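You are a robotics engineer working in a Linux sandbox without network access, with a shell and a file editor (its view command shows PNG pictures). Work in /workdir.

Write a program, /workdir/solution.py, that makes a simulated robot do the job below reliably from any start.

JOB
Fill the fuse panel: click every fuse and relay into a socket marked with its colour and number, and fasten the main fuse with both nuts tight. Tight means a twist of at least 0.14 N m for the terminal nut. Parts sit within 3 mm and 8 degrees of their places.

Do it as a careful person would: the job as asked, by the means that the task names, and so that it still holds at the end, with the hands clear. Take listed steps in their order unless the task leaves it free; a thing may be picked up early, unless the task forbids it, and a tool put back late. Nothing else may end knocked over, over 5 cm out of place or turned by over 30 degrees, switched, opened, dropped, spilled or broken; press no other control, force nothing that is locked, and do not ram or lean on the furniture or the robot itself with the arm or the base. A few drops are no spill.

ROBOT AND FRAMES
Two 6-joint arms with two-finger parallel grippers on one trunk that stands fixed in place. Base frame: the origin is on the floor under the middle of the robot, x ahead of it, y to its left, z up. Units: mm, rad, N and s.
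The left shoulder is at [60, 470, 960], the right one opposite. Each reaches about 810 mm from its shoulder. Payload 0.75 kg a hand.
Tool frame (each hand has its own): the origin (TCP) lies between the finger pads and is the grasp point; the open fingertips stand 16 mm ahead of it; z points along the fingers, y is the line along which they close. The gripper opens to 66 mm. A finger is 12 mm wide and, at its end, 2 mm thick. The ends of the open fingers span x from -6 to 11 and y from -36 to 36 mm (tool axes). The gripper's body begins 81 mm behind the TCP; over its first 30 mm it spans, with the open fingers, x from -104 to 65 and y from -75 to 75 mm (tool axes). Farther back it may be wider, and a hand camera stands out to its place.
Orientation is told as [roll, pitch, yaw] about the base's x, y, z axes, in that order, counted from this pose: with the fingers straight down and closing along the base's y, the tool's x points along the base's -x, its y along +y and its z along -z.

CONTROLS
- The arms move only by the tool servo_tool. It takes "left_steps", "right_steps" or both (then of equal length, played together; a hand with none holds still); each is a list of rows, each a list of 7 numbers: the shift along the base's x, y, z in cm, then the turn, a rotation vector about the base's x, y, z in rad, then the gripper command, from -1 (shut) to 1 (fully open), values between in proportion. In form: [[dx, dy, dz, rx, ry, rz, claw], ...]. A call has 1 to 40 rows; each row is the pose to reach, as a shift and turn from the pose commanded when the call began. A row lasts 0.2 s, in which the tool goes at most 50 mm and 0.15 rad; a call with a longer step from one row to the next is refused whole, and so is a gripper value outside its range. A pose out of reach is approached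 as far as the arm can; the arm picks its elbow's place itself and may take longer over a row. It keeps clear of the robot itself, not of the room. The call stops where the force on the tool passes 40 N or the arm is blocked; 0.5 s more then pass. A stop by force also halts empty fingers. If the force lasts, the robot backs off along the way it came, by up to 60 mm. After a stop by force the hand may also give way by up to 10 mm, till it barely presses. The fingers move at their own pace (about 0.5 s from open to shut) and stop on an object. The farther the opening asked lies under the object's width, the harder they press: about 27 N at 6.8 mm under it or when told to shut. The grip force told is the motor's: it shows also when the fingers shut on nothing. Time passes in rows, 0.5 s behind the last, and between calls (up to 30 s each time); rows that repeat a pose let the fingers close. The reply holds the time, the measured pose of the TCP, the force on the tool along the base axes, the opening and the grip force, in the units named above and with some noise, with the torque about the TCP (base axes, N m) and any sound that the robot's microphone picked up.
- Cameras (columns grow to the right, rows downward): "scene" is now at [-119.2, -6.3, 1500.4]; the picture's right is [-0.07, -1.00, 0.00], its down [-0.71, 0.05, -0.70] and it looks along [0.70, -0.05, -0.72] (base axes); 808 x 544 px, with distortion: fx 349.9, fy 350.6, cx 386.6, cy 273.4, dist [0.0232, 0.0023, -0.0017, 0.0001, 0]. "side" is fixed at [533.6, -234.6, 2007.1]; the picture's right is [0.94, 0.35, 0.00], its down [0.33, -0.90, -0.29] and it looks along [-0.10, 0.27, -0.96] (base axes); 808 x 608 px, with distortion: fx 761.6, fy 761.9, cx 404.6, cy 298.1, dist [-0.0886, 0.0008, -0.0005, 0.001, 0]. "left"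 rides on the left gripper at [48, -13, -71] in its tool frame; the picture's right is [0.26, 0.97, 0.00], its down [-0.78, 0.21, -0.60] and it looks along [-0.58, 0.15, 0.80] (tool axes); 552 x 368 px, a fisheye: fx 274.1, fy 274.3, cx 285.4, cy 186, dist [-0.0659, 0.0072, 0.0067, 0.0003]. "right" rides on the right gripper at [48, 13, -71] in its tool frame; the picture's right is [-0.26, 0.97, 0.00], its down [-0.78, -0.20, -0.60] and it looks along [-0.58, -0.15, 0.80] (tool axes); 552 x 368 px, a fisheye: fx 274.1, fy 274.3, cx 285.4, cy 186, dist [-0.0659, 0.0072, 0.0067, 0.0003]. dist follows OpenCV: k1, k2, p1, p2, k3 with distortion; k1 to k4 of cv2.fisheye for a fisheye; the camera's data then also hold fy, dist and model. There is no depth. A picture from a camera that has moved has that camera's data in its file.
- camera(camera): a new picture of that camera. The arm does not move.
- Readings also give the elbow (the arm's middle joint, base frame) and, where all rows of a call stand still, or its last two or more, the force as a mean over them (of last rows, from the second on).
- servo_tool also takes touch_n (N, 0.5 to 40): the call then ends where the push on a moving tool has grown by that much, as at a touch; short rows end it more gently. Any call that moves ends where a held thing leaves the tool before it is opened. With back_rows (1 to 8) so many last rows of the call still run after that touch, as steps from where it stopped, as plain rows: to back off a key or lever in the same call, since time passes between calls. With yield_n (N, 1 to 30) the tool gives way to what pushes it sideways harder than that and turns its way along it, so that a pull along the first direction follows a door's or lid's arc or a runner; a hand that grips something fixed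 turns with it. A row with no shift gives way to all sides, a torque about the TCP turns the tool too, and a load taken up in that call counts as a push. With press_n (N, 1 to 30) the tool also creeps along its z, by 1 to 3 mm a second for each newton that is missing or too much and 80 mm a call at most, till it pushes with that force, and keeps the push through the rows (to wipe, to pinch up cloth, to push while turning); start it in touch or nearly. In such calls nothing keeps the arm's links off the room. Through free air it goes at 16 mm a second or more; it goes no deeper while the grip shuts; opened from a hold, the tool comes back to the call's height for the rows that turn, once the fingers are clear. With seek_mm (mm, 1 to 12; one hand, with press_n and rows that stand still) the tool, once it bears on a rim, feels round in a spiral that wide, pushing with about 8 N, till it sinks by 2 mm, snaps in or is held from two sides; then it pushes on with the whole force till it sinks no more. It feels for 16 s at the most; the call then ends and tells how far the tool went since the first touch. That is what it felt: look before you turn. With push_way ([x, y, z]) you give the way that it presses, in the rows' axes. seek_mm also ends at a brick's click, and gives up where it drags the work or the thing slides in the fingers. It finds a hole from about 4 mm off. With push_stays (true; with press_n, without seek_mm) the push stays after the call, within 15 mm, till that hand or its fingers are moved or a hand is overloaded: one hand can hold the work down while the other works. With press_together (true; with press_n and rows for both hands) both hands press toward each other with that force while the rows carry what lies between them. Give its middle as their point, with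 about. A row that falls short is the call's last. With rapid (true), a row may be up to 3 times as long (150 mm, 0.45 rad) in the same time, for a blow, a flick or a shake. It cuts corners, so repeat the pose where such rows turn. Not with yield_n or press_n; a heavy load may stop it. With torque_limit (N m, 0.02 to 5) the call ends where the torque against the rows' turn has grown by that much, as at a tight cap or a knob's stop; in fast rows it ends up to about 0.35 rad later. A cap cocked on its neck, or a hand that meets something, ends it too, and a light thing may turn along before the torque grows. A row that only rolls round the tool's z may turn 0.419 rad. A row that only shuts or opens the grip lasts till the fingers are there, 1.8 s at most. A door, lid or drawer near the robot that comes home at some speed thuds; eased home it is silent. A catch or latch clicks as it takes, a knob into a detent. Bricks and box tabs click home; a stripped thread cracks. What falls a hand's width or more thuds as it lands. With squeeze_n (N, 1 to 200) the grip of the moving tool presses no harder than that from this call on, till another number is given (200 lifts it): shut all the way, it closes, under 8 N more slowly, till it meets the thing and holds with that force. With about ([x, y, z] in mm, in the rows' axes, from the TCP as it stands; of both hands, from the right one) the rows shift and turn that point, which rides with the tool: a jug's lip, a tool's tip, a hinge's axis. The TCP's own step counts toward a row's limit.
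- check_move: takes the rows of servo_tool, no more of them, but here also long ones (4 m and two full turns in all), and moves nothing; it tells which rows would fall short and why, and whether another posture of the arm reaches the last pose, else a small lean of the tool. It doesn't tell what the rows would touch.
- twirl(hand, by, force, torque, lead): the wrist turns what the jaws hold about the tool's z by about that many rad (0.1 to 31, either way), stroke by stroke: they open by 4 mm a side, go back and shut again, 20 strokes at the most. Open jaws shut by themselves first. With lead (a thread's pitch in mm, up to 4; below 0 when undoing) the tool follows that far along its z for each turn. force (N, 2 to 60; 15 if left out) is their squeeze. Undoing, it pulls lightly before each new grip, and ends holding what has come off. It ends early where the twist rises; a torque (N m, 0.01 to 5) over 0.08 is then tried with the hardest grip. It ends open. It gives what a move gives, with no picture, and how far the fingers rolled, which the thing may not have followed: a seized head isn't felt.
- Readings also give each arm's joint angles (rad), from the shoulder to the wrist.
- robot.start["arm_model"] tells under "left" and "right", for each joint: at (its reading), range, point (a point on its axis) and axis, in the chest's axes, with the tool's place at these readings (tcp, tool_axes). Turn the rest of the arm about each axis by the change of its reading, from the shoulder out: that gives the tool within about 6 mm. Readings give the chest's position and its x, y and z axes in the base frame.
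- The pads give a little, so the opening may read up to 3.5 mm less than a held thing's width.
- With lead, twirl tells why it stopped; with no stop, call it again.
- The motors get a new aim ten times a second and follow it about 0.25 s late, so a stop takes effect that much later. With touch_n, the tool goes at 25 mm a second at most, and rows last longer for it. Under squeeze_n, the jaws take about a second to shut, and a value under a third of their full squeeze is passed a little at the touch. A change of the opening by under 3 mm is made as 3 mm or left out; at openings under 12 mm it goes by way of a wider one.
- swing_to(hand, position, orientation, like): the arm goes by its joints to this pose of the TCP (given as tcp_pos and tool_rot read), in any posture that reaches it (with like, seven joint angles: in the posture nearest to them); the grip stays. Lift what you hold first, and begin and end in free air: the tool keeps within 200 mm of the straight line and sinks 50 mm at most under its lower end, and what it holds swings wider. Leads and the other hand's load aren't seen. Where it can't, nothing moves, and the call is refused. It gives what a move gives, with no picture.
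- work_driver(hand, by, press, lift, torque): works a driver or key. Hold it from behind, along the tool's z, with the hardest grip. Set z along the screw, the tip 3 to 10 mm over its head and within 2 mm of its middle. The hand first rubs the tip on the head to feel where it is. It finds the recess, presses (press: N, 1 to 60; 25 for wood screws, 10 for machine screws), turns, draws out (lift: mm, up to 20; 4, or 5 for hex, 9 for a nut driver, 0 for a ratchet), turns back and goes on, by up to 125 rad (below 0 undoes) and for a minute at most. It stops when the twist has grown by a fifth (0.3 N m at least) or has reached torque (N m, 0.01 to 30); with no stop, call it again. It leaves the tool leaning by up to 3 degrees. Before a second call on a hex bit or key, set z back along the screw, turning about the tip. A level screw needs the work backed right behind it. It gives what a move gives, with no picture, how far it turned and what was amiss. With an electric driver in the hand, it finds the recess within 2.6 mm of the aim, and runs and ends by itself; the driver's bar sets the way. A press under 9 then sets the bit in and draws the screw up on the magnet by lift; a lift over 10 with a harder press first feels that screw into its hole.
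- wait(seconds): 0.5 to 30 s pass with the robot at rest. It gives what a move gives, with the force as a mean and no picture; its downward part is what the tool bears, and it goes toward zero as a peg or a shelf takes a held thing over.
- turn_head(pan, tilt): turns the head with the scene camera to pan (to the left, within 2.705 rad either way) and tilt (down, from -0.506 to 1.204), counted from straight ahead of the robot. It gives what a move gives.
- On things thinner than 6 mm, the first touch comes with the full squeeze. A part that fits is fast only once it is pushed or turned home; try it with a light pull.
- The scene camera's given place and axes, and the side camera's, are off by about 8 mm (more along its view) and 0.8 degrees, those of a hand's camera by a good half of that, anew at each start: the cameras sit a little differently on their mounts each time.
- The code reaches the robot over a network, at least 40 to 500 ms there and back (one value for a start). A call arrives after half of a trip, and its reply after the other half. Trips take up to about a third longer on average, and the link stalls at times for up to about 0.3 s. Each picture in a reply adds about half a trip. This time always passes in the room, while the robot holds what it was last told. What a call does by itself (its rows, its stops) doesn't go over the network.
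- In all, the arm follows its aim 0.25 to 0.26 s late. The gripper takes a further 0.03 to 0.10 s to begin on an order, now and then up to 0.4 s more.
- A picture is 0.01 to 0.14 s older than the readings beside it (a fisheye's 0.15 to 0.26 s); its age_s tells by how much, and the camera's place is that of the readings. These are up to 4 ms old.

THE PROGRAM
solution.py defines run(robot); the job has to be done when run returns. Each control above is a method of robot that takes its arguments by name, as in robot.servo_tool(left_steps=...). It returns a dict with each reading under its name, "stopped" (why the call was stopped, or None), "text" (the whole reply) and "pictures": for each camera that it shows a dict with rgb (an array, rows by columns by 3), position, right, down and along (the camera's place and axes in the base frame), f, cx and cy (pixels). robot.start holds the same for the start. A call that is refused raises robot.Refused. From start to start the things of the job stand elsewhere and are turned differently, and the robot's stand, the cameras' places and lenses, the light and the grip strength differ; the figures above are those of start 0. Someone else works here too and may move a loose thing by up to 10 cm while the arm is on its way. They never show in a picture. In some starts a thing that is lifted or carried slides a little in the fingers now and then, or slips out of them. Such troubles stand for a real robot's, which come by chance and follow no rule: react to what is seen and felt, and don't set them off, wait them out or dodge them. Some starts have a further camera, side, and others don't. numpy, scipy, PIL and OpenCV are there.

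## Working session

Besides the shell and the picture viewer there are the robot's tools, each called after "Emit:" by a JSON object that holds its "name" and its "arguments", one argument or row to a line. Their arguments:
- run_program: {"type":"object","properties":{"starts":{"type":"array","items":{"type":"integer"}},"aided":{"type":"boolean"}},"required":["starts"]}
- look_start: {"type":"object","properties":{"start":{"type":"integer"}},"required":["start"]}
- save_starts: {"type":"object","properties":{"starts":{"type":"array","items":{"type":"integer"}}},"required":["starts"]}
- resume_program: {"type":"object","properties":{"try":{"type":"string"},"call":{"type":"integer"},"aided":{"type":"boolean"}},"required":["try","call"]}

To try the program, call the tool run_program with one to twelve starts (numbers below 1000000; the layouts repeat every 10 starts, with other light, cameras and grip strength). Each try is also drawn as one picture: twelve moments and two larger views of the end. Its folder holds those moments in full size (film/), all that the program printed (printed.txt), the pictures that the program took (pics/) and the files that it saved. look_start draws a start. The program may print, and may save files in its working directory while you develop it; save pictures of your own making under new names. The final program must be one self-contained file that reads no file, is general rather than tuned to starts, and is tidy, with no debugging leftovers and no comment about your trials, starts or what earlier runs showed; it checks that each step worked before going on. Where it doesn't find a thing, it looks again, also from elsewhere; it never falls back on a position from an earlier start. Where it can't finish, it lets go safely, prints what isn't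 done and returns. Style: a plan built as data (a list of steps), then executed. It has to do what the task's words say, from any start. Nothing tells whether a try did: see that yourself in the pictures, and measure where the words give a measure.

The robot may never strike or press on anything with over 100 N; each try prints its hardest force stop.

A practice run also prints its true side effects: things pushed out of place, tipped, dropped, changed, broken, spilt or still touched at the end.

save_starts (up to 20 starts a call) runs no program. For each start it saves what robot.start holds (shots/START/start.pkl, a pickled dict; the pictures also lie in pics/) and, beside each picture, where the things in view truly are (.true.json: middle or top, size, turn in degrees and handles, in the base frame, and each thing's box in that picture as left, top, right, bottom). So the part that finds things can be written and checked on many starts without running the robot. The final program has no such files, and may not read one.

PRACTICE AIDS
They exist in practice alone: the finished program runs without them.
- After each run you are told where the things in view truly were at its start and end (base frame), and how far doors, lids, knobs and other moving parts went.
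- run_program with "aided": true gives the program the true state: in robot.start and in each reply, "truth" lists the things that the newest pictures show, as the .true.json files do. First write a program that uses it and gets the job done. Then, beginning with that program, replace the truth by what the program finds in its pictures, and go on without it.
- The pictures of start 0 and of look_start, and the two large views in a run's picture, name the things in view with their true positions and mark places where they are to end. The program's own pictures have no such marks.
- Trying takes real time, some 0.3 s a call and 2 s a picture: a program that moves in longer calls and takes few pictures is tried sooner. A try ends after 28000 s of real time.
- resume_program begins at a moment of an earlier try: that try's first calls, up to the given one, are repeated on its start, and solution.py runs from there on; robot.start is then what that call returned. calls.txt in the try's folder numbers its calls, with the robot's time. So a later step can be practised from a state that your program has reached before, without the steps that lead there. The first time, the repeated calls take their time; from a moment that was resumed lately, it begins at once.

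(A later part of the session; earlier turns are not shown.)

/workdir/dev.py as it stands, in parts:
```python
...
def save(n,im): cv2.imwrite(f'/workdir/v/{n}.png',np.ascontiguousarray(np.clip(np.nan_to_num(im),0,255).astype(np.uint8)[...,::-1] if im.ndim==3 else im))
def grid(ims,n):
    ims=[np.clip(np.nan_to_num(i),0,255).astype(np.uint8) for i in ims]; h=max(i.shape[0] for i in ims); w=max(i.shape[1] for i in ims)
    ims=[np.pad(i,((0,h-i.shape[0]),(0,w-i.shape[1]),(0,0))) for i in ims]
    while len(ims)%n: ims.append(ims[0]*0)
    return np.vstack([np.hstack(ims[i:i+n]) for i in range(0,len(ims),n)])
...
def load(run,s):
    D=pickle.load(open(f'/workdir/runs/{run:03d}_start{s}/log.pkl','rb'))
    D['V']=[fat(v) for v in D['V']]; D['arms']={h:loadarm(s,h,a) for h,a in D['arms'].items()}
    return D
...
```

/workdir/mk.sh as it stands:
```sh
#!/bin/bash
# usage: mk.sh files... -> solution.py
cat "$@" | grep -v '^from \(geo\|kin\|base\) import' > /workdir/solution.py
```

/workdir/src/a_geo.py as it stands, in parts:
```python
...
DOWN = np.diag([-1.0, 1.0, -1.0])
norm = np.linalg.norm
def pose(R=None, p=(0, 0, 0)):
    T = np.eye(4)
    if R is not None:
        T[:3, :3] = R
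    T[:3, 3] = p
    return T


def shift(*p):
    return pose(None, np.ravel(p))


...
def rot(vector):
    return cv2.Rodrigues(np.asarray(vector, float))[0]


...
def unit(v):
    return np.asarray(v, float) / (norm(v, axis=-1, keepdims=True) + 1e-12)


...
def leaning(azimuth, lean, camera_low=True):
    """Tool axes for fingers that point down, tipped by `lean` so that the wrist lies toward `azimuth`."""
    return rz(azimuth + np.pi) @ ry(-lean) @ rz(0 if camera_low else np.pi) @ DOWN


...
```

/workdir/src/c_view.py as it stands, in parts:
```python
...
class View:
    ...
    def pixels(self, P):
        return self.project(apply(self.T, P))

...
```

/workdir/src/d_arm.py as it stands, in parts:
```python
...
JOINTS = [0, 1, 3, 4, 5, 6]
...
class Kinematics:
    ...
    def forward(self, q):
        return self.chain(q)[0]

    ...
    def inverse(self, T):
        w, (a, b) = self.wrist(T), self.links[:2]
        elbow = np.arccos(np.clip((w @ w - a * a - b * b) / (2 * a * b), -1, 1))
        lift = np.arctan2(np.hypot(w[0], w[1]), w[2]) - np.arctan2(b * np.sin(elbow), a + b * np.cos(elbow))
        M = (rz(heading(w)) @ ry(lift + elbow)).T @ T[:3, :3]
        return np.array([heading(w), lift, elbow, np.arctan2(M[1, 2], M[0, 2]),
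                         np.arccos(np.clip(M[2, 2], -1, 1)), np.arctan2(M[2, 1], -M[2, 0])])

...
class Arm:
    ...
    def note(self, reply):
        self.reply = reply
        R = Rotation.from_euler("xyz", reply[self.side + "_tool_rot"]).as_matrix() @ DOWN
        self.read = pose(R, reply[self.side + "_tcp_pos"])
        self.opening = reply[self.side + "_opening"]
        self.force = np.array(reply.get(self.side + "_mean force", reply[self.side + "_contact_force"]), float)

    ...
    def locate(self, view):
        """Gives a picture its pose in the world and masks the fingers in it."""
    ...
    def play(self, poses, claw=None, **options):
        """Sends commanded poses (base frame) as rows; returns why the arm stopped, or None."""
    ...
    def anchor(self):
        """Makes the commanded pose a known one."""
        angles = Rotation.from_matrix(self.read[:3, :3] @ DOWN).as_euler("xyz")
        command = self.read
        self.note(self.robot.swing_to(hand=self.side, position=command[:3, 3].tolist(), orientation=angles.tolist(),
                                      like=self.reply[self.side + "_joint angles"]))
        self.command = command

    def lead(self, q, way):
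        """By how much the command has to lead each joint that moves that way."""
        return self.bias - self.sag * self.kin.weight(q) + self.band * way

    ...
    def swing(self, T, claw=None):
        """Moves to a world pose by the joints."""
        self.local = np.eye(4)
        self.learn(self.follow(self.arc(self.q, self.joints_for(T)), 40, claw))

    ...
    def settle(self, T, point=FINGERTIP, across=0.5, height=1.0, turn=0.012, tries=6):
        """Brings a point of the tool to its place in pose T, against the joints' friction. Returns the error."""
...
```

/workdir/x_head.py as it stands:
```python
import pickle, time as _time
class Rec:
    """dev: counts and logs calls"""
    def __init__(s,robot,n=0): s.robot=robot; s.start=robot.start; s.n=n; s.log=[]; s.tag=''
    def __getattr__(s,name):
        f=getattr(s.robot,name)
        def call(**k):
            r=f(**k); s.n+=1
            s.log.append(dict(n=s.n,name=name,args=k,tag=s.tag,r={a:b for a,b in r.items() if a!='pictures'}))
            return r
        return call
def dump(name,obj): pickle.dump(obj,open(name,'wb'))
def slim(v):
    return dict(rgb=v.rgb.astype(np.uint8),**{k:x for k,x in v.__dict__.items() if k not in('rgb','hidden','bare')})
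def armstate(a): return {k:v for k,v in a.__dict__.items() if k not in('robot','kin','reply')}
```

View /workdir/v/a.png

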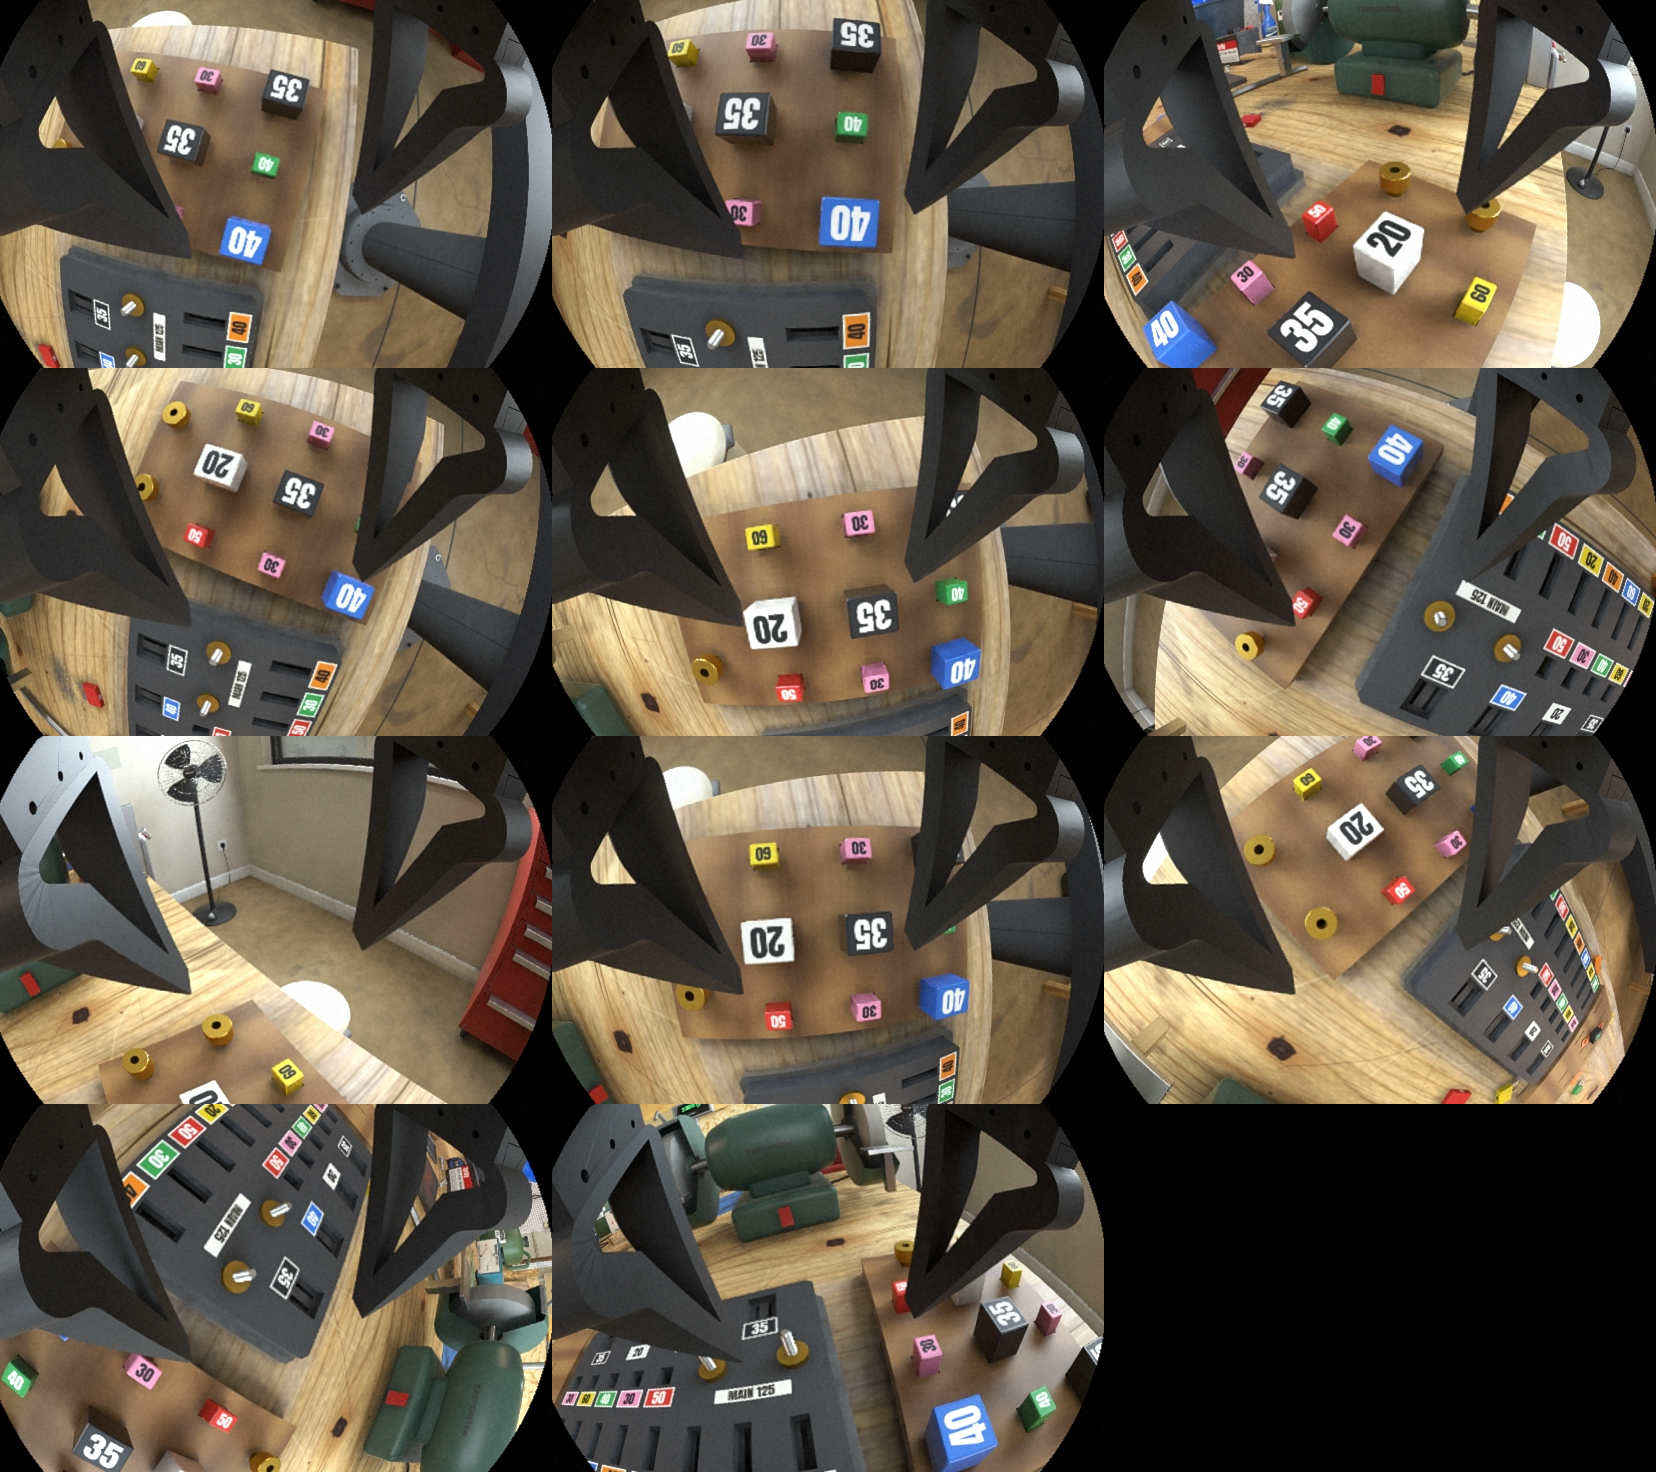

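```bash
cd /workdir && cat > t3.py <<'E'
from dev import *
s=1
D=load(6,s); a=D['arms']['left']
# rebuild command
cmd=None; pq=None; pc=None; k=0
for l in D['log']:
    if l['name']=='swing_to' and l['args']['hand']=='left':
        cmd=pose(Rotation.from_euler('xyz',l['args']['orientation']).as_matrix()@DOWN,l['args']['position'])
    if l['name']=='servo_tool' and 'left_steps' in l['args']:
        row=np.array(l['args']['left_steps'][-1]); cmd=pose(rot(row[3:6])@cmd[:3,:3],cmd[:3,3]+10*row[:3]); a.note(l['r']); c=a.kin.inverse(cmd)
        if l['tag'] in('glide','settle') and k<28:
            k+=1; print(l['tag'][0],round(l['r']['t'],1),'dc',((c-pc)*1e3).round(1),'dq',((a.q-pq)*1e3).round(1),'lag',((c-a.q-a.lead(a.q,0))*1e3).round(1))
        pq=a.q; pc=c
print(l['r'])
E
python t3.py
```

```text
g 169.0 dc [ -0.1   9.4  80.1   1.  -78.7  -5.5] dq [ -1.8  10.1  58.7   5.7 -69.4 -12.9] lag [-4.7 16.8  2.9 -1.7 -1.4  0.7]
s 170.2 dc [ 0.   2.3 -0.  -1.3 -4.4  9.4] dq [ 0.5  6.2  1.8 -1.9 -6.3  9.8] lag [-5.2 12.9  1.1 -1.1  0.4  0.3]
s 171.4 dc [ -0.  -27.4   0.   -0.6   2.   -8.8] dq [-0.5  0.4  0.3 -1.8  0.6 -0. ] lag [ -4.7 -14.9   0.7   0.2   1.9  -8.4]
s 172.6 dc [ 0.  -5.5  0.   3.9 -1.9 -5.1] dq [ -0.7  -2.8  -2.8   1.7   3.9 -14.3] lag [ -3.9 -17.6   3.5   2.3  -3.9   0.8]
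s 173.8 dc [ -0.   -0.  -11.3   2.8   6.    8.1] dq [ -0.1  -1.4 -12.6   2.4  13.1   1.1] lag [ -3.9 -16.2   4.9   2.6 -11.    7.8]
s 175.0 dc [-0.  33.4 -0.   0.4 -2.8  7.3] dq [ -1.2   2.6   1.9   6.2 -16.6   7.9] lag [-2.6 14.6  3.  -3.2  2.8  7.3]
s 176.2 dc [ 9.5 -0.  10.5 -8.8  6.4 -0. ] dq [-1.   5.1  7.2 -5.   7.7  3.5] lag [ 7.9  9.5  6.2 -6.9  1.4  3.8]
s 177.5 dc [  4.  -30.4   0.   -5.4  -2.6   0. ] dq [ 4.1  0.2  2.2 -7.8  7.1  1.3] lag [  7.8 -21.2   4.   -4.4  -8.3   2.6]
s 178.7 dc [  0.   -7.2   0.    3.4 -11.7  -0. ] dq [ 0.9 -8.2 -2.1  0.8 -7.5  0.3] lag [  6.9 -20.2   6.3  -1.8 -12.5   2.3]
g 186.0 dc [ -8.2  55.   40.7  -8.6 -69.4  28.8] dq [  1.   28.8  37.  -10.9 -61.1  17.9] lag [ -4.8  10.8  14.5   3.3 -14.    3.7]
s 187.3 dc [-0.   0.   5.  -5.1 -8.6 -0. ] dq [ -0.9   2.5   9.6   1.4 -18.5  -1.4] lag [-3.9  8.3  9.8 -3.1 -4.1  5.1]
s 188.5 dc [  0.  -23.6   0.   -0.6   8.8  -0. ] dq [-0.  -1.3  5.4 -5.3  3.2  5.1] lag [ -3.9 -14.    4.4   1.6   1.5   0. ]
s 189.7 dc [  0.   -0.  -22.3   6.1   9.4   0. ] dq [ -0.2  -1.8 -16.6   4.4  17.9   0.5] lag [ -3.7 -12.2  -1.2   3.3  -7.   -0.5]
s 190.9 dc [ -0.    0.   17.    1.6 -12.6   0. ] dq [ -0.2   0.8   1.1   1.1 -10.7   3. ] lag [ -3.5 -13.   14.7   3.9  -8.9  -3.6]
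s 192.2 dc [ 0.   0.   4.8  1.3 -0.  -8.9] dq [ 0.  -0.3 13.1  2.5 -9.3 -7.8] lag [ -3.5 -12.8   6.3   2.7   0.5  -4.8]
s 193.4 dc [  0.   -0.  -13.9  -2.4   8.7   0. ] dq [-0.1  0.1 -0.8  1.2  7.7 -2.4] lag [ -3.5 -12.9  -6.9  -0.9   1.4  -2.4]
s 194.6 dc [-0.   0.  -7.4 -2.3  1.4  0. ] dq [ 0.1 -0.8 -6.9 -5.2  7.3  0.1] lag [ -3.5 -12.1  -7.3   2.1  -4.5  -2.5]
s 195.8 dc [  0.   -0.    0.    3.5 -10.3   0. ] dq [ 0.  -0.3 -3.1 -1.2 -8.   1.1] lag [ -3.5 -11.8  -4.2   6.8  -6.8  -3.6]
g 202.1 dc [ -2.   22.3  62.1  -1.9 -73.3  -8.2] dq [  0.5  24.1  39.    2.6 -61.3  -2.4] lag [ 2.7 11.3 12.2 -4.7 -8.3  1. ]
s 203.3 dc [ 0.   0.   2.9 -5.5 -4.5 -0. ] dq [ 0.2  2.9  2.5 -9.4 -3.5  1.6] lag [ 2.5  8.4 12.5 -0.7 -9.2 -0.6]
s 204.5 dc [  0.  -21.2   0.    5.3  -0.5   0. ] dq [-0.4  0.5  4.7  4.1 -9.2 -0.1] lag [  2.9 -13.4   7.8   0.5  -0.5  -0.5]
s 205.7 dc [ 0.  -5.9  0.   0.3  5.4  0. ] dq [ -0.5 -11.1   9.4   2.6  -2.6  -1.1] lag [ 3.4 -8.2 -1.6 -1.8  7.6  0.6]
s 206.9 dc [  0.    0.    0.   -0.9 -12.7   0. ] dq [ 0.7 -0.6  0.4 -0.9 -1.7  1.1] lag [ 2.7 -7.6 -2.1 -1.7 -3.4 -0.4]
s 208.1 dc [ 0.   0.  -0.  -1.7 -3.8  0. ] dq [-0.2 -0.4  0.5  1.1 -2.8 -0.5] lag [ 2.9 -7.2 -2.6 -4.6 -4.4  0.1]
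s 209.3 dc [  0.   23.9 -16.8  -2.5  23.8   0. ] dq [ 0.5  1.7 -5.4 -4.7 11.2  0.3] lag [  2.4  15.  -14.   -2.3   8.1  -0.2]
s 210.6 dc [  0.    1.8  -0.    1.6 -18.8   0. ] dq [-0.   3.8 -6.8 -3.3 -8.8  1.6] lag [ 2.4 13.  -7.2  2.7 -1.8 -1.7]
s 211.8 dc [ 0.   1.7  0.   4.4 19.6  0. ] dq [ 0.3 -0.3  0.6  8.  16.9 -0.6] lag [ 2.1 14.9 -7.8 -1.1  0.8 -1.1]
g 218.0 dc [ -0.   61.4  33.8 -29.1 -68.3  35.5] dq [ -4.1  37.4  33.8 -18.1 -70.5  24.3] lag [-2.6 10.9  8.9 -9.4 -4.3 13.7]
{'stopped': None, 'text': 'taken', 'taken': '', 'truth': [{'name': 'main fuse', 'centre': [600.0, 379.0, 821.0], 'size': [68.0, 17.0, 14.0], 'yaw': 1.0, 'tilt': 25, 'foot_top_z': [800.0, 842.0]}, {'name': 'green blade fuse', 'centre': [363.0, 236.0, 804.0], 'size': [9.0, 29.0, 34.0], 'yaw': 35.0, 'tilt': 90, 'foot_top_z': [800.0, 809.0]}, {'name': 'yellow blade fuse', 'centre': [522.0, 490.0, 804.0], 'size': [9.0, 29.0, 34.0], 'yaw': 170.0, 'tilt': 90, 'foot_top_z': [800.0, 809.0]}, {'name': 'blue blade fuse', 'centre': [536.0, 434.0, 804.0], 'size': [9.0, 29.0, 34.0], 'yaw': 33.0, 'tilt': 90, 'foot_top_z': [800.0, 809.0]}, {'name': 'orange blade fuse', 'centre': [353.0, 279.0, 804.0], 'size': [9.0, 29.0, 34.0], 'yaw': 100.0, 'tilt': 90, 'foot_top_z': [800.0, 809.0]}, {'name': 'yellow blade fuse', 'centre': [465.0, 481.0, 804.0], 'size': [9.0, 29.0, 34.0], 'yaw': -7.0, 'tilt': 90, 'foot_top_z': [800.0, 809.0]}, {'name': 'red blade fuse', 'centre': [625.0, 430.0, 804.0], 'size': [9.0, 29.0, 34.0], 'yaw': -64.0, 'tilt': 90, 'foot_top_z': [800.0, 809.0]}, {'name': 'green blade fuse', 'centre': [391.0, 519.0, 804.0], 'size': [9.0, 29.0, 34.0], 'yaw': 133.0, 'tilt': 90, 'foot_top_z': [800.0, 809.0]}, {'name': 'orange blade fuse', 'centre': [619.0, 220.0, 804.0], 'size': [9.0, 29.0, 34.0], 'yaw': -150.0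, 'tilt': 90, 'foot_top_z': [800.0, 809.0]}, {'name': 'pink cartridge fuse', 'centre': [496.0, -53.0, 819.0], 'size': [12.0, 15.0, 28.0], 'yaw': -80.0, 'tilt': 0, 'foot_top_z': [805.0, 833.0]}, {'name': 'yellow cartridge fuse', 'centre': [566.0, -138.0, 819.0], 'size': [12.0, 15.0, 28.0], 'yaw': -80.0, 'tilt': 0, 'foot_top_z': [805.0, 833.0]}, {'name': 'green cartridge fuse', 'centre': [451.0, -109.0, 819.0], 'size': [12.0, 15.0, 28.0], 'yaw': -80.0, 'tilt': 0, 'foot_top_z': [805.0, 833.0]}, {'name': 'pink cartridge fuse', 'centre': [512.0, -147.0, 819.0], 'size': [12.0, 15.0, 28.0], 'yaw': -80.0, 'tilt': 0, 'foot_top_z': [805.0, 833.0]}, {'name': 'red cartridge fuse', 'centre': [550.0, -44.0, 819.0], 'size': [12.0, 15.0, 28.0], 'yaw': -80.0, 'tilt': 0, 'foot_top_z': [805.0, 833.0]}, {'name': 'black relay', 'centre': [459.0, -156.0, 825.0], 'size': [22.0, 26.0, 36.0], 'yaw': -80.0, 'tilt': 0, 'foot_top_z': [807.0, 843.0]}, {'name': 'white relay', 'centre': [558.0, -91.0, 825.0], 'size': [22.0, 26.0, 36.0], 'yaw': -80.0, 'tilt': 0, 'foot_top_z': [807.0, 843.0]}]}
```

```bash
cd /workdir && cat > t3.py <<'E'
from dev import *
s=1
D=load(6,s); a=D['arms']['left']
cmd=None; pq=None; pc=None; k=0
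for l in D['log']:
    if l['name']=='swing_to' and l['args']['hand']=='left':
        cmd=pose(Rotation.from_euler('xyz',l['args']['orientation']).as_matrix()@DOWN,l['args']['position'])
    if l['name']=='servo_tool' and 'left_steps' in l['args']:
        row=np.array(l['args']['left_steps'][-1]); cmd=pose(rot(row[3:6])@cmd[:3,:3],cmd[:3,3]+10*row[:3]); a.note(l['r']); c=a.kin.inverse(cmd)
        j=np.array(l['r']['left_joint angles'])[JOINTS]
        if l['tag'] in('glide','settle') and k<27:
            k+=1; print(l['tag'][0],'dc',((c-pc)*1e3).round(0),'dq',((a.q-pq)*1e3).round(0),'dj',((j-pj)*1e3).round(0),'dp',(a.read-pr)[:3,3].round(1))
        pq=a.q; pc=c; pj=j; pr=a.read
L=pickle.load(open('runs/005_start0/log.pkl','rb'))
for l in L:
    if l['tag'] in('wait','zero'): print(l['tag'],l['r']['left_tcp_pos'],l['r']['left_tool_rot'],l['r']['left_joint angles'])
E
python t3.py
```

```text
g dc [ -0.   9.  80.   1. -79.  -5.] dq [ -2.  10.  59.   6. -69. -13.] dj [  2.   9.  59.  -4. -70.  13.] dp [  0.1  -0.6 -23. ]
s dc [ 0.  2. -0. -1. -4.  9.] dq [ 0.  6.  2. -2. -6. 10.] dj [ 0.  7.  0.  0. -5. -9.] dp [ 0.2 -0.4 -4.1]
s dc [ -0. -27.   0.  -1.   2.  -9.] dq [-0.  0.  0. -2.  1. -0.] dj [0. 0. 2. 2. 0. 0.] dp [-0.6 -0.3 -0.4]
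s dc [ 0. -5.  0.  4. -2. -5.] dq [ -1.  -3.  -3.   2.   4. -14.] dj [ 2. -4. -2. -2.  2. 14.] dp [ 0.  -0.1  2.5]
s dc [ -0.  -0. -11.   3.   6.   8.] dq [ -0.  -1. -13.   2.  13.   1.] dj [  0.  -1. -12.  -1.  14.  -2.] dp [0.6 0.1 4.6]
s dc [-0. 33. -0.  0. -3.  7.] dq [ -1.   3.   2.   6. -17.   8.] dj [  0.   5.  -2.  -6. -14.  -9.] dp [ 2.2 -1.7 -1.5]
s dc [ 9. -0. 11. -9.  6. -0.] dq [-1.  5.  7. -5.  8.  3.] dj [ 1.  5.  7.  6.  7. -1.] dp [-3.5  1.4 -5.7]
s dc [  4. -30.   0.  -5.  -3.   0.] dq [ 4.  0.  2. -8.  7.  1.] dj [-3. -2.  4.  7.  7.  0.] dp [-0.8  2.1 -1.2]
s dc [  0.  -7.   0.   3. -12.  -0.] dq [ 1. -8. -2.  1. -8.  0.] dj [ -2.  -8.   0.   0. -11.  -2.] dp [ 2.2 -1.3  5.7]
g dc [ -8.  55.  41.  -9. -69.  29.] dq [  1.  29.  37. -11. -61.  18.] dj [  0.  29.  37.  11. -60. -18.] dp [ -0.7   0.2 -23.2]
s dc [-0.  0.  5. -5. -9. -0.] dq [ -1.   2.  10.   1. -19.  -1.] dj [  0.   2.   9.   0. -19.   2.] dp [ 0.4 -0.1 -3.6]
s dc [  0. -24.   0.  -1.   9.  -0.] dq [-0. -1.  5. -5.  3.  5.] dj [ 0. -2.  5.  5.  4. -7.] dp [-2.3  0.6 -1. ]
s dc [  0.  -0. -22.   6.   9.   0.] dq [ -0.  -2. -17.   4.  18.   1.] dj [  0.   0. -17.  -5.  19.   0.] dp [ 1.6 -0.9  5.3]
s dc [ -0.   0.  17.   2. -13.   0.] dq [ -0.   1.   1.   1. -11.   3.] dj [  0.   0.   1.   0. -12.  -2.] dp [ 1.5 -0.8 -0.4]
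s dc [ 0.  0.  5.  1. -0. -9.] dq [ 0. -0. 13.  2. -9. -8.] dj [  0.   0.  14.  -4. -11.   5.] dp [-1.5  1.9 -3.7]
s dc [  0.  -0. -14.  -2.   9.   0.] dq [-0.  0. -1.  1.  8. -2.] dj [ 0. -2.  0. -1.  7.  4.] dp [-1.   0.8 -0.1]
s dc [-0.  0. -7. -2.  1.  0.] dq [ 0. -1. -7. -5.  7.  0.] dj [ 0.  0. -7.  5.  9.  0.] dp [ 0.1 -1.3  2.4]
s dc [  0.  -0.   0.   3. -10.   0.] dq [ 0. -0. -3. -1. -8.  1.] dj [ 0.  0. -3.  0. -9.  0.] dp [ 2.  -1.6  1.4]
g dc [ -2.  22.  62.  -2. -73.  -8.] dq [  1.  24.  39.   3. -61.  -2.] dj [ -2.  23.  40.  -3. -63.   5.] dp [  0.6   0.  -23.5]
s dc [ 0.  0.  3. -6. -4. -0.] dq [ 0.  3.  3. -9. -4.  2.] dj [ 0.  3.  4.  8. -3. -2.] dp [-1.2 -1.2 -2.4]
s dc [  0. -21.   0.   5.  -1.   0.] dq [-0.  1.  5.  4. -9. -0.] dj [ 0.  0.  5. -3. -9. -1.] dp [ 0.7  0.1 -1.5]
s dc [ 0. -6.  0.  0.  5.  0.] dq [ -1. -11.   9.   3.  -3.  -1.] dj [  0. -10.   7.  -2.  -2.   0.] dp [-1.  1.  3.]
s dc [  0.   0.   0.  -1. -13.   0.] dq [ 1. -1.  0. -1. -2.  1.] dj [ 0.  0.  0.  0. -1.  0.] dp [0.3 0.  0.2]
s dc [ 0.  0. -0. -2. -4.  0.] dq [-0. -0.  1.  1. -3. -1.] dj [ 0.  0.  0.  0. -2.  0.] dp [ 0.4 -0.2  0.1]
s dc [  0.  24. -17.  -2.  24.   0.] dq [ 1.  2. -5. -5. 11.  0.] dj [ 0.  0. -5.  5. 10.  0.] dp [-1.   0.1  0.5]
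s dc [  0.   2.  -0.   2. -19.   0.] dq [-0.  4. -7. -3. -9.  2.] dj [ 0.  5. -7.  4. -7. -2.] dp [ 2.3 -2.6  0.2]
s dc [ 0.  2.  0.  4. 20.  0.] dq [ 0. -0.  1.  8. 17. -1.] dj [  0.   0.   0. -10.  16.   2.] dp [-1.7  3.5 -0.2]
wait [465.1, 517.4, 919.9] [-0.012, 0.003, -0.002] [-0.122, 0.251, 0.0, 1.717, 0.012, 1.178, -0.129]
wait [465.2, 517.5, 920.0] [-0.012, 0.003, -0.002] [-0.122, 0.251, 0.0, 1.716, 0.012, 1.178, -0.129]
wait [465.3, 517.5, 920.0] [-0.012, 0.003, -0.002] [-0.122, 0.251, 0.0, 1.716, 0.012, 1.178, -0.129]
wait [465.4, 517.6, 920.1] [-0.012, 0.002, -0.002] [-0.122, 0.251, 0.0, 1.716, 0.012, 1.178, -0.129]
wait [465.6, 517.7, 920.1] [-0.012, 0.002, -0.002] [-0.122, 0.253, 0.0, 1.716, 0.014, 1.178, -0.129]
zero [465.7, 517.7, 920.1] [-0.012, 0.002, -0.002] [-0.124, 0.253, 0.0, 1.716, 0.014, 1.178, -0.129]
zero [465.7, 517.8, 920.1] [-0.012, 0.002, -0.002] [-0.124, 0.253, 0.0, 1.714, 0.014, 1.178, -0.131]
zero [465.8, 517.9, 920.1] [-0.012, 0.002, -0.002] [-0.124, 0.253, 0.0, 1.714, 0.014, 1.178, -0.131]
zero [465.9, 518.0, 919.9] [-0.012, 0.002, 0.0] [-0.124, 0.253, 0.0, 1.714, 0.014, 1.178, -0.131]
zero [466.0, 518.1, 919.9] [-0.012, 0.002, 0.0] [-0.124, 0.253, 0.0, 1.714, 0.014, 1.178, -0.131]
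zero [466.0, 518.1, 919.9] [-0.012, 0.002, 0.0] [-0.124, 0.253, 0.0, 1.714, 0.014, 1.178, -0.131]
```

```bash
cd /workdir && cat > e6.py <<'E'
def run(robot):
    robot=Rec(robot); a=Arm(robot,'left'); a.anchor(); L=[]
    def step(tag,dq=None,dp=None,rows=1,hold=0):
        c0=a.command; c=a.kin.inverse(c0)
        Ts=[a.kin.forward(c+np.array(dq)*1e-3*(i+1)/rows) if dp is None else shift(np.array(dp)*(i+1)/rows)@c0 for i in range(rows)]
        a.play(Ts+Ts[-1:]*hold); L.append((tag,a.kin.inverse(a.command),a.q,a.read[:3,3].copy(),a.command[:3,3].copy(),a.reply['t']))
    for k,T in enumerate((pose(leaning(2.4,.6),(560,100,950)),pose(leaning(2.4,.3),(400,300,950)))):
        a.swing(T); step('0',[0]*6)
        for s in(1,-1):
            for i in range(8): step('j5',[0,0,0,0,3*s,0])
        for s in(-1,1):
            for i in range(8): step('j2',[0,4*s,0,0,0,0])
        for s in(-1,1,-1,1): step('j2big',[0,20*s,0,0,0,0],rows=2)
        for s in(-1,1,-1,1): step('j2slow',[0,20*s,0,0,0,0],rows=10)
        for s in(1,-1,1,-1): step('j5big',[0,0,0,0,20*s,0],rows=2)
        for s in(1,-1,1,-1): step('j5slow',[0,0,0,0,20*s,0],rows=10)
        for i in range(14): step('z',dp=[0,0,-1])
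    dump('log.pkl',L)
E
./mk.sh src/*.py x_head.py e6.py
```

```text
(no output)
```

Emit:
{"name": "run_program", "arguments": {
  "starts": [1],
  "aided": true
}}

```text
start 1: the program ran to its end; ended at 166 s after 129 calls; force stops 0; side effects: none; picture: runs/007_start1/film.png
truly, at the start (base frame, mm): main fuse middle [600.0, 379.0, 821.0], turned 1.0 degrees; green blade fuse middle [363.0, 236.0, 804.0], turned 35.0 degrees; yellow blade fuse middle [522.0, 490.0, 804.0], turned 170.0 degrees; blue blade fuse middle [536.0, 434.0, 804.0], turned 33.0 degrees; orange blade fuse middle [353.0, 279.0, 804.0], turned 100.0 degrees; yellow blade fuse middle [465.0, 481.0, 804.0], turned -7.0 degrees; red blade fuse middle [625.0, 430.0, 804.0], turned -64.0 degrees; green blade fuse middle [391.0, 519.0, 804.0], turned 133.0 degrees; orange blade fuse middle [619.0, 220.0, 804.0], turned -150.0 degrees; pink cartridge fuse middle [496.0, -53.0, 819.0], turned -80.0 degrees; yellow cartridge fuse middle [566.0, -138.0, 819.0], turned -80.0 degrees; green cartridge fuse middle [451.0, -109.0, 819.0], turned -80.0 degrees; pink cartridge fuse middle [512.0, -147.0, 819.0], turned -80.0 degrees; red cartridge fuse middle [550.0, -44.0, 819.0], turned -80.0 degrees; black relay middle [459.0, -156.0, 825.0], turned -80.0 degrees; white relay middle [558.0, -91.0, 825.0], turned -80.0 degrees
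truly, at the end (base frame, mm): main fuse middle [600.0, 379.0, 821.0], turned 1.0 degrees; green blade fuse middle [363.0, 236.0, 804.0], turned 35.0 degrees; yellow blade fuse middle [522.0, 490.0, 804.0], turned 170.0 degrees; blue blade fuse middle [536.0, 434.0, 804.0], turned 33.0 degrees; orange blade fuse middle [353.0, 279.0, 804.0], turned 100.0 degrees; yellow blade fuse middle [465.0, 481.0, 804.0], turned -7.0 degrees; red blade fuse middle [625.0, 430.0, 804.0], turned -64.0 degrees; green blade fuse middle [391.0, 519.0, 804.0], turned 133.0 degrees; orange blade fuse middle [619.0, 220.0, 804.0], turned -150.0 degrees; pink cartridge fuse middle [496.0, -53.0, 819.0], turned -80.0 degrees; yellow cartridge fuse middle [566.0, -138.0, 819.0], turned -80.0 degrees; green cartridge fuse middle [451.0, -109.0, 819.0], turned -80.0 degrees; pink cartridge fuse middle [512.0, -147.0, 819.0], turned -80.0 degrees; red cartridge fuse middle [550.0, -44.0, 819.0], turned -80.0 degrees; black relay middle [459.0, -156.0, 825.0], turned -80.0 degrees; white relay middle [558.0, -91.0, 825.0], turned -80.0 degrees
```

```bash
cd /workdir && python - <<'E'
import pickle,numpy as np
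np.set_printoptions(suppress=True,linewidth=200)
L=pickle.load(open('runs/007_start1/log.pkl','rb'))
f=lambda v:' '.join('%3d'%round(x) for x in v)
n=len(L)//2
for i in range(n):
    s=L[i][0].ljust(7)
    for o in (0,n):
        l,p=L[o+i],L[o]
        s+=' | c '+f((l[1]-p[2])[[1,2,4]]*1e3)+' q '+f((l[2]-p[2])*1e3)
    print(s)
print(L[0][2],L[n][2])
E
```

```text
0       | c -16  -6 -13 q   0   0   0   0   0   0 | c -24  -1  -3 q   0   0   0   0   0   0
j5      | c -16  -6 -10 q   1  -1   1  -2  -5   3 | c -24  -1   0 q   0  -2   4   0  -2   0
j5      | c -16  -6  -7 q   1   0   0  -5  -6   5 | c -24  -1   3 q  -1  -3   5   0  -1  -1
j5      | c -16  -6  -4 q   1  -1   3  -8  -3   7 | c -24  -1   6 q   0  -3   5   0  -1   0
j5      | c -16  -6  -1 q   1   0   0  -7   0   6 | c -24  -1   9 q   0  -2   4   9   8  -3
j5      | c -16  -6   2 q   1   0   5  -8  -5   7 | c -24  -1  12 q   0  -3   4   9   9  -3
j5      | c -16  -6   5 q   1   0   6 -13   5  12 | c -24  -1  15 q  -1  -4   6   4  15   0
j5      | c -16  -6   8 q   1   0   6  -2   9   4 | c -24  -1  18 q  -1  -4   5   4  16   0
j5      | c -16  -6  11 q   2   0   5  -2   9   4 | c -24  -1  21 q   0  -4   5   4  16   0
j5      | c -16  -6   8 q   2   0   5  -2   9   4 | c -24  -1  18 q   0  -4   5   4  16   0
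j5      | c -16  -6   5 q   2   0   5  -1  12   4 | c -24  -1  15 q   0  -4   5   4  16   0
j5      | c -16  -6   2 q   2   1   5  -9   6   9 | c -24  -1  12 q   0  -4   5   4  16   0
j5      | c -16  -6  -1 q   2   0   5 -11   4   9 | c -24  -1   9 q  -1  -5   5   2  15  -2
j5      | c -16  -6  -4 q   2   0   5 -11   4   9 | c -24  -1   6 q   1  -5   7   0  13   0
j5      | c -16  -6  -7 q   2   2   2 -11   5   9 | c -24  -1   3 q   0  -4   5  -1   6   4
j5      | c -16  -6 -10 q   3   2   1  -7 -12   8 | c -24  -1   0 q   0  -4   5  -1   6   4
j5      | c -16  -6 -13 q   3   2   2  -7 -12   8 | c -24  -1  -3 q   1  -5   5   0  -2   4
j2      | c -20  -6 -13 q   3   2   2  -5 -10   7 | c -28  -1  -3 q   1  -5   5   0  -2   4
j2      | c -24  -6 -13 q   3   2   2 -13 -12  11 | c -32  -1  -3 q   1  -6   6   0  -2   4
j2      | c -28  -6 -13 q   3   2   2 -14  -6  12 | c -36  -1  -3 q   1 -13   6   2   0  -2
j2      | c -32  -6 -13 q   3   2  -2 -11   2  10 | c -40  -1  -3 q   2 -15   6   1  -3   0
j2      | c -36  -6 -13 q   3   2  -2  -5  -9   8 | c -44  -1  -3 q   2 -21   5   1  -2  -1
j2      | c -40  -6 -13 q   3  -1  -1  -9  -8  10 | c -48  -1  -3 q   1 -23   5   2   0  -1
j2      | c -44  -6 -13 q   4  -1  -2 -11  -1  11 | c -52  -1  -3 q   2 -27   5   1  -1   1
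j2      | c -48  -6 -13 q   4 -13   0  -8 -10   9 | c -56  -1  -3 q   1 -34   6   3  -1  -2
j2      | c -44  -6 -13 q   4 -12   7  -8 -17   9 | c -52  -1  -3 q   2 -35   7   0   0   1
j2      | c -40  -6 -13 q   4 -13   4 -10  -2  12 | c -48  -1  -3 q   2 -35   7   0   0   1
j2      | c -36  -6 -13 q   4 -13   4  -8  -7   9 | c -44  -1  -3 q   2 -35   7   2  -2  -1
j2      | c -32  -6 -13 q   4 -13   4  -7 -11   8 | c -40  -1  -3 q   1 -36   8   3   1  -2
j2      | c -28  -6 -13 q   5 -13   5 -12  -7  11 | c -36  -1  -3 q   2 -32   7   3   1   0
j2      | c -24  -6 -13 q   5 -13   6 -13  -9  11 | c -32  -1  -3 q   2 -32   7   3  -3   0
j2      | c -20  -6 -13 q   5 -11   3 -14 -12  14 | c -28  -1  -3 q   3 -26   6  -5  -1   7
j2      | c -16  -6 -13 q   5  -3   4 -13  -5  12 | c -24  -1  -3 q   2 -21   7  -3  -4   3
j2big   | c -36  -6 -13 q   5  -2   1  -4  -2   4 | c -44  -1  -3 q   2 -21   5   2   2   2
j2big   | c -16  -6 -13 q   5  -3   3  -4 -13   3 | c -24  -1  -3 q   1 -21   7   4  -1  -1
j2big   | c -36  -6 -13 q   5  -2   2  -3  -8   4 | c -44  -1  -3 q   2 -22   6   4   0   1
j2big   | c -16  -6 -13 q   5  -3   4  -5 -11   4 | c -24  -1  -3 q   3 -20   7   2  -4   1
j2slow  | c -36  -6 -13 q   5  -3   2  -8 -10   6 | c -44  -1  -3 q   2 -22   8  -3   1   8
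j2slow  | c -16  -6 -13 q   5  -4   4 -11 -15   9 | c -24  -1  -3 q   3 -22   8  -2  -7   3
j2slow  | c -36  -6 -13 q   5  -3  -1 -10  -4   9 | c -44  -1  -3 q   3 -23   8  -2  -1   2
j2slow  | c -16  -6 -13 q   6  -3   2 -15  -9  14 | c -24  -1  -3 q   3 -22   8  -1  -1   2
j5big   | c -16  -6   7 q   6  -3   4 -12   4  14 | c -24  -1  17 q   2 -22  10   2  17   1
j5big   | c -16  -6 -13 q   7  -2   2 -12   1  13 | c -24  -1  -3 q   3 -19   9   4   7   0
j5big   | c -16  -6   7 q   6  -2   3  -8   5   9 | c -24  -1  17 q   3 -19   8   0  13   0
j5big   | c -16  -6 -13 q   6  -1   2 -16   1  15 | c -24  -1  -3 q   3 -17   9   6   2  -2
j5slow  | c -16  -6   7 q   6  -1   7 -15  10  16 | c -24  -1  17 q   3 -17   8   1  14  -3
j5slow  | c -16  -6 -13 q   7   0   4  -7  -5   9 | c -24  -1  -3 q   3 -17   8   4   6   0
j5slow  | c -16  -6   7 q   7  -1   6 -13  11  12 | c -24  -1  17 q   3 -17   8   3   9   0
j5slow  | c -16  -6 -13 q   7  -1  10 -10 -13  10 | c -24  -1  -3 q   3 -16   8   4   3   0
z       | c -15  -3 -16 q   7   0   9 -10 -13  10 | c -22   1  -6 q   3 -16   8   4   1   1
z       | c -14  -1 -19 q   7  -1  10 -10 -13  10 | c -21   3 -10 q   3 -17   8   3  -2   1
z       | c -14   1 -21 q   7   1   7 -11 -16  11 | c -20   5 -13 q   2 -17   9   5  -6  -1
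z       | c -13   3 -24 q   7   1   7 -12 -17  11 | c -18   7 -16 q   3 -14   9   5  -8  -1
z       | c -12   5 -27 q   6   0  10  -8 -23   6 | c -17   9 -20 q   3 -12  10   6 -13  -1
z       | c -11   7 -30 q   7   0  10 -11 -23  10 | c -16  11 -23 q   3 -10  11   5 -17   0
z       | c -11   9 -33 q   7   1  16 -12 -30  11 | c -14  13 -27 q   3 -10  13   6 -19   0
z       | c -10  11 -36 q   7   1  17 -11 -33  12 | c -13  15 -30 q   3  -8  15   4 -24   1
z       | c  -9  13 -38 q   6   1  22 -11 -38  12 | c -12  17 -33 q   3  -8  19   4 -28   2
z       | c  -8  15 -41 q   6   2  26 -11 -39  12 | c -10  19 -37 q   2  -5  20   3 -32   2
z       | c  -7  17 -44 q   7   2  27 -15 -39  15 | c  -9  21 -40 q   3  -2  21   2 -32   4
z       | c  -7  19 -47 q   7   3  26 -11 -41  13 | c  -7  23 -44 q   2  -2  23   3 -37   2
z       | c  -6  21 -50 q   7   4  30 -11 -46  10 | c  -6  25 -47 q   3   0  26   2 -43   4
z       | c  -5  23 -52 q   7   4  34 -12 -53  12 | c  -4  27 -50 q   3   1  28   2 -45   4
[-0.61726246  0.79669245  0.9736671  -0.09678459  0.77491231  0.17386453] [-0.41005042  0.1571277   1.8347409  -0.13381987  0.87374345  0.40473482]
```

```bash
cd /workdir
cat >> dev.py <<'E'
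def zoom(v,c,half,px=300,up=(0,0,1.)):
    """pinhole view from the camera toward world point c; returns image, projector"""
    c=np.array(c,float); d=unit(c-v.eye); r=unit(np.cross(d,up)); dn=np.cross(d,r); t=(np.arange(px)+.5)/px*2*half-half
    P=c+t[None,:,None]*r+t[:,None,None]*dn; uv=v.pixels(P).astype(np.float32)
    im=cv2.remap(v.rgb,uv[...,0],uv[...,1],cv2.INTER_CUBIC); D=norm(c-v.eye)
    def pr(Q):
        Q=np.reshape(Q,(-1,3))-v.eye; s=D/(Q@d); return np.c_[(Q@r)*s,(Q@dn)*s]/(2*half)*px+px/2-.5
    return im,pr
def dots(im,uv,col=(255,0,255),r=1):
    for u in uv: cv2.circle(im,tuple(int(round(x)) for x in u),r,col,-1) if r else im.__setitem__((np.clip(int(round(u[1])),0,len(im)-1),np.clip(int(round(u[0])),0,im.shape[1]-1)),col)
    return im
def relocate(D):
    for v in D['V']: D['arms'][v.h].locate(v)
def truth(s): return json.load(open(glob.glob(f'/workdir/shots/{s}/pics/*scene.true.json')[0]))['things']
E
cat > t4.py <<'E'
from dev import *
ims=[]
for s in (0,1,6):
    D=load(6,s); relocate(D); a=D['arms']['left']; V=[v for v in D['V'] if v.h=='left']
    tr=[t for t in D['log'][0]['r'].get('truth',[])] or truth(s)
    tr=truth(s)
    off=a.base[:3,3]
    for t in tr[:4] if s==0 else tr[:2]:
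        c=np.array(t['centre'])-off
        vs=sorted([v for v in V if (u:=v.pixels(c))[0]>20 and u[0]<530 and 20<u[1]<350 and not v.hidden[int(u[1]),int(u[0])]],key=lambda v:norm(v.eye-c))
        for v in vs[:3 if t['name']=='main fuse' else 1]:
            im,pr=zoom(v,c,40 if t['name']=='main fuse' else 28); ims.append(im)
D=load(6,0); relocate(D); V=[v for v in D['V'] if v.h=='right' and v.tag=='close']
for i,c in((2,(78,-197,-4)),(6,(78,-197,-4)),(8,(78,-197,-4)),(10,(78,-197,-4)),(9,(5,-98,10)),(10,(5,-98,10))):
    ims.append(zoom(V[i],c,25)[0])
save('a',grid(ims,5))
E
python t4.py
```

```text
(no output)
```

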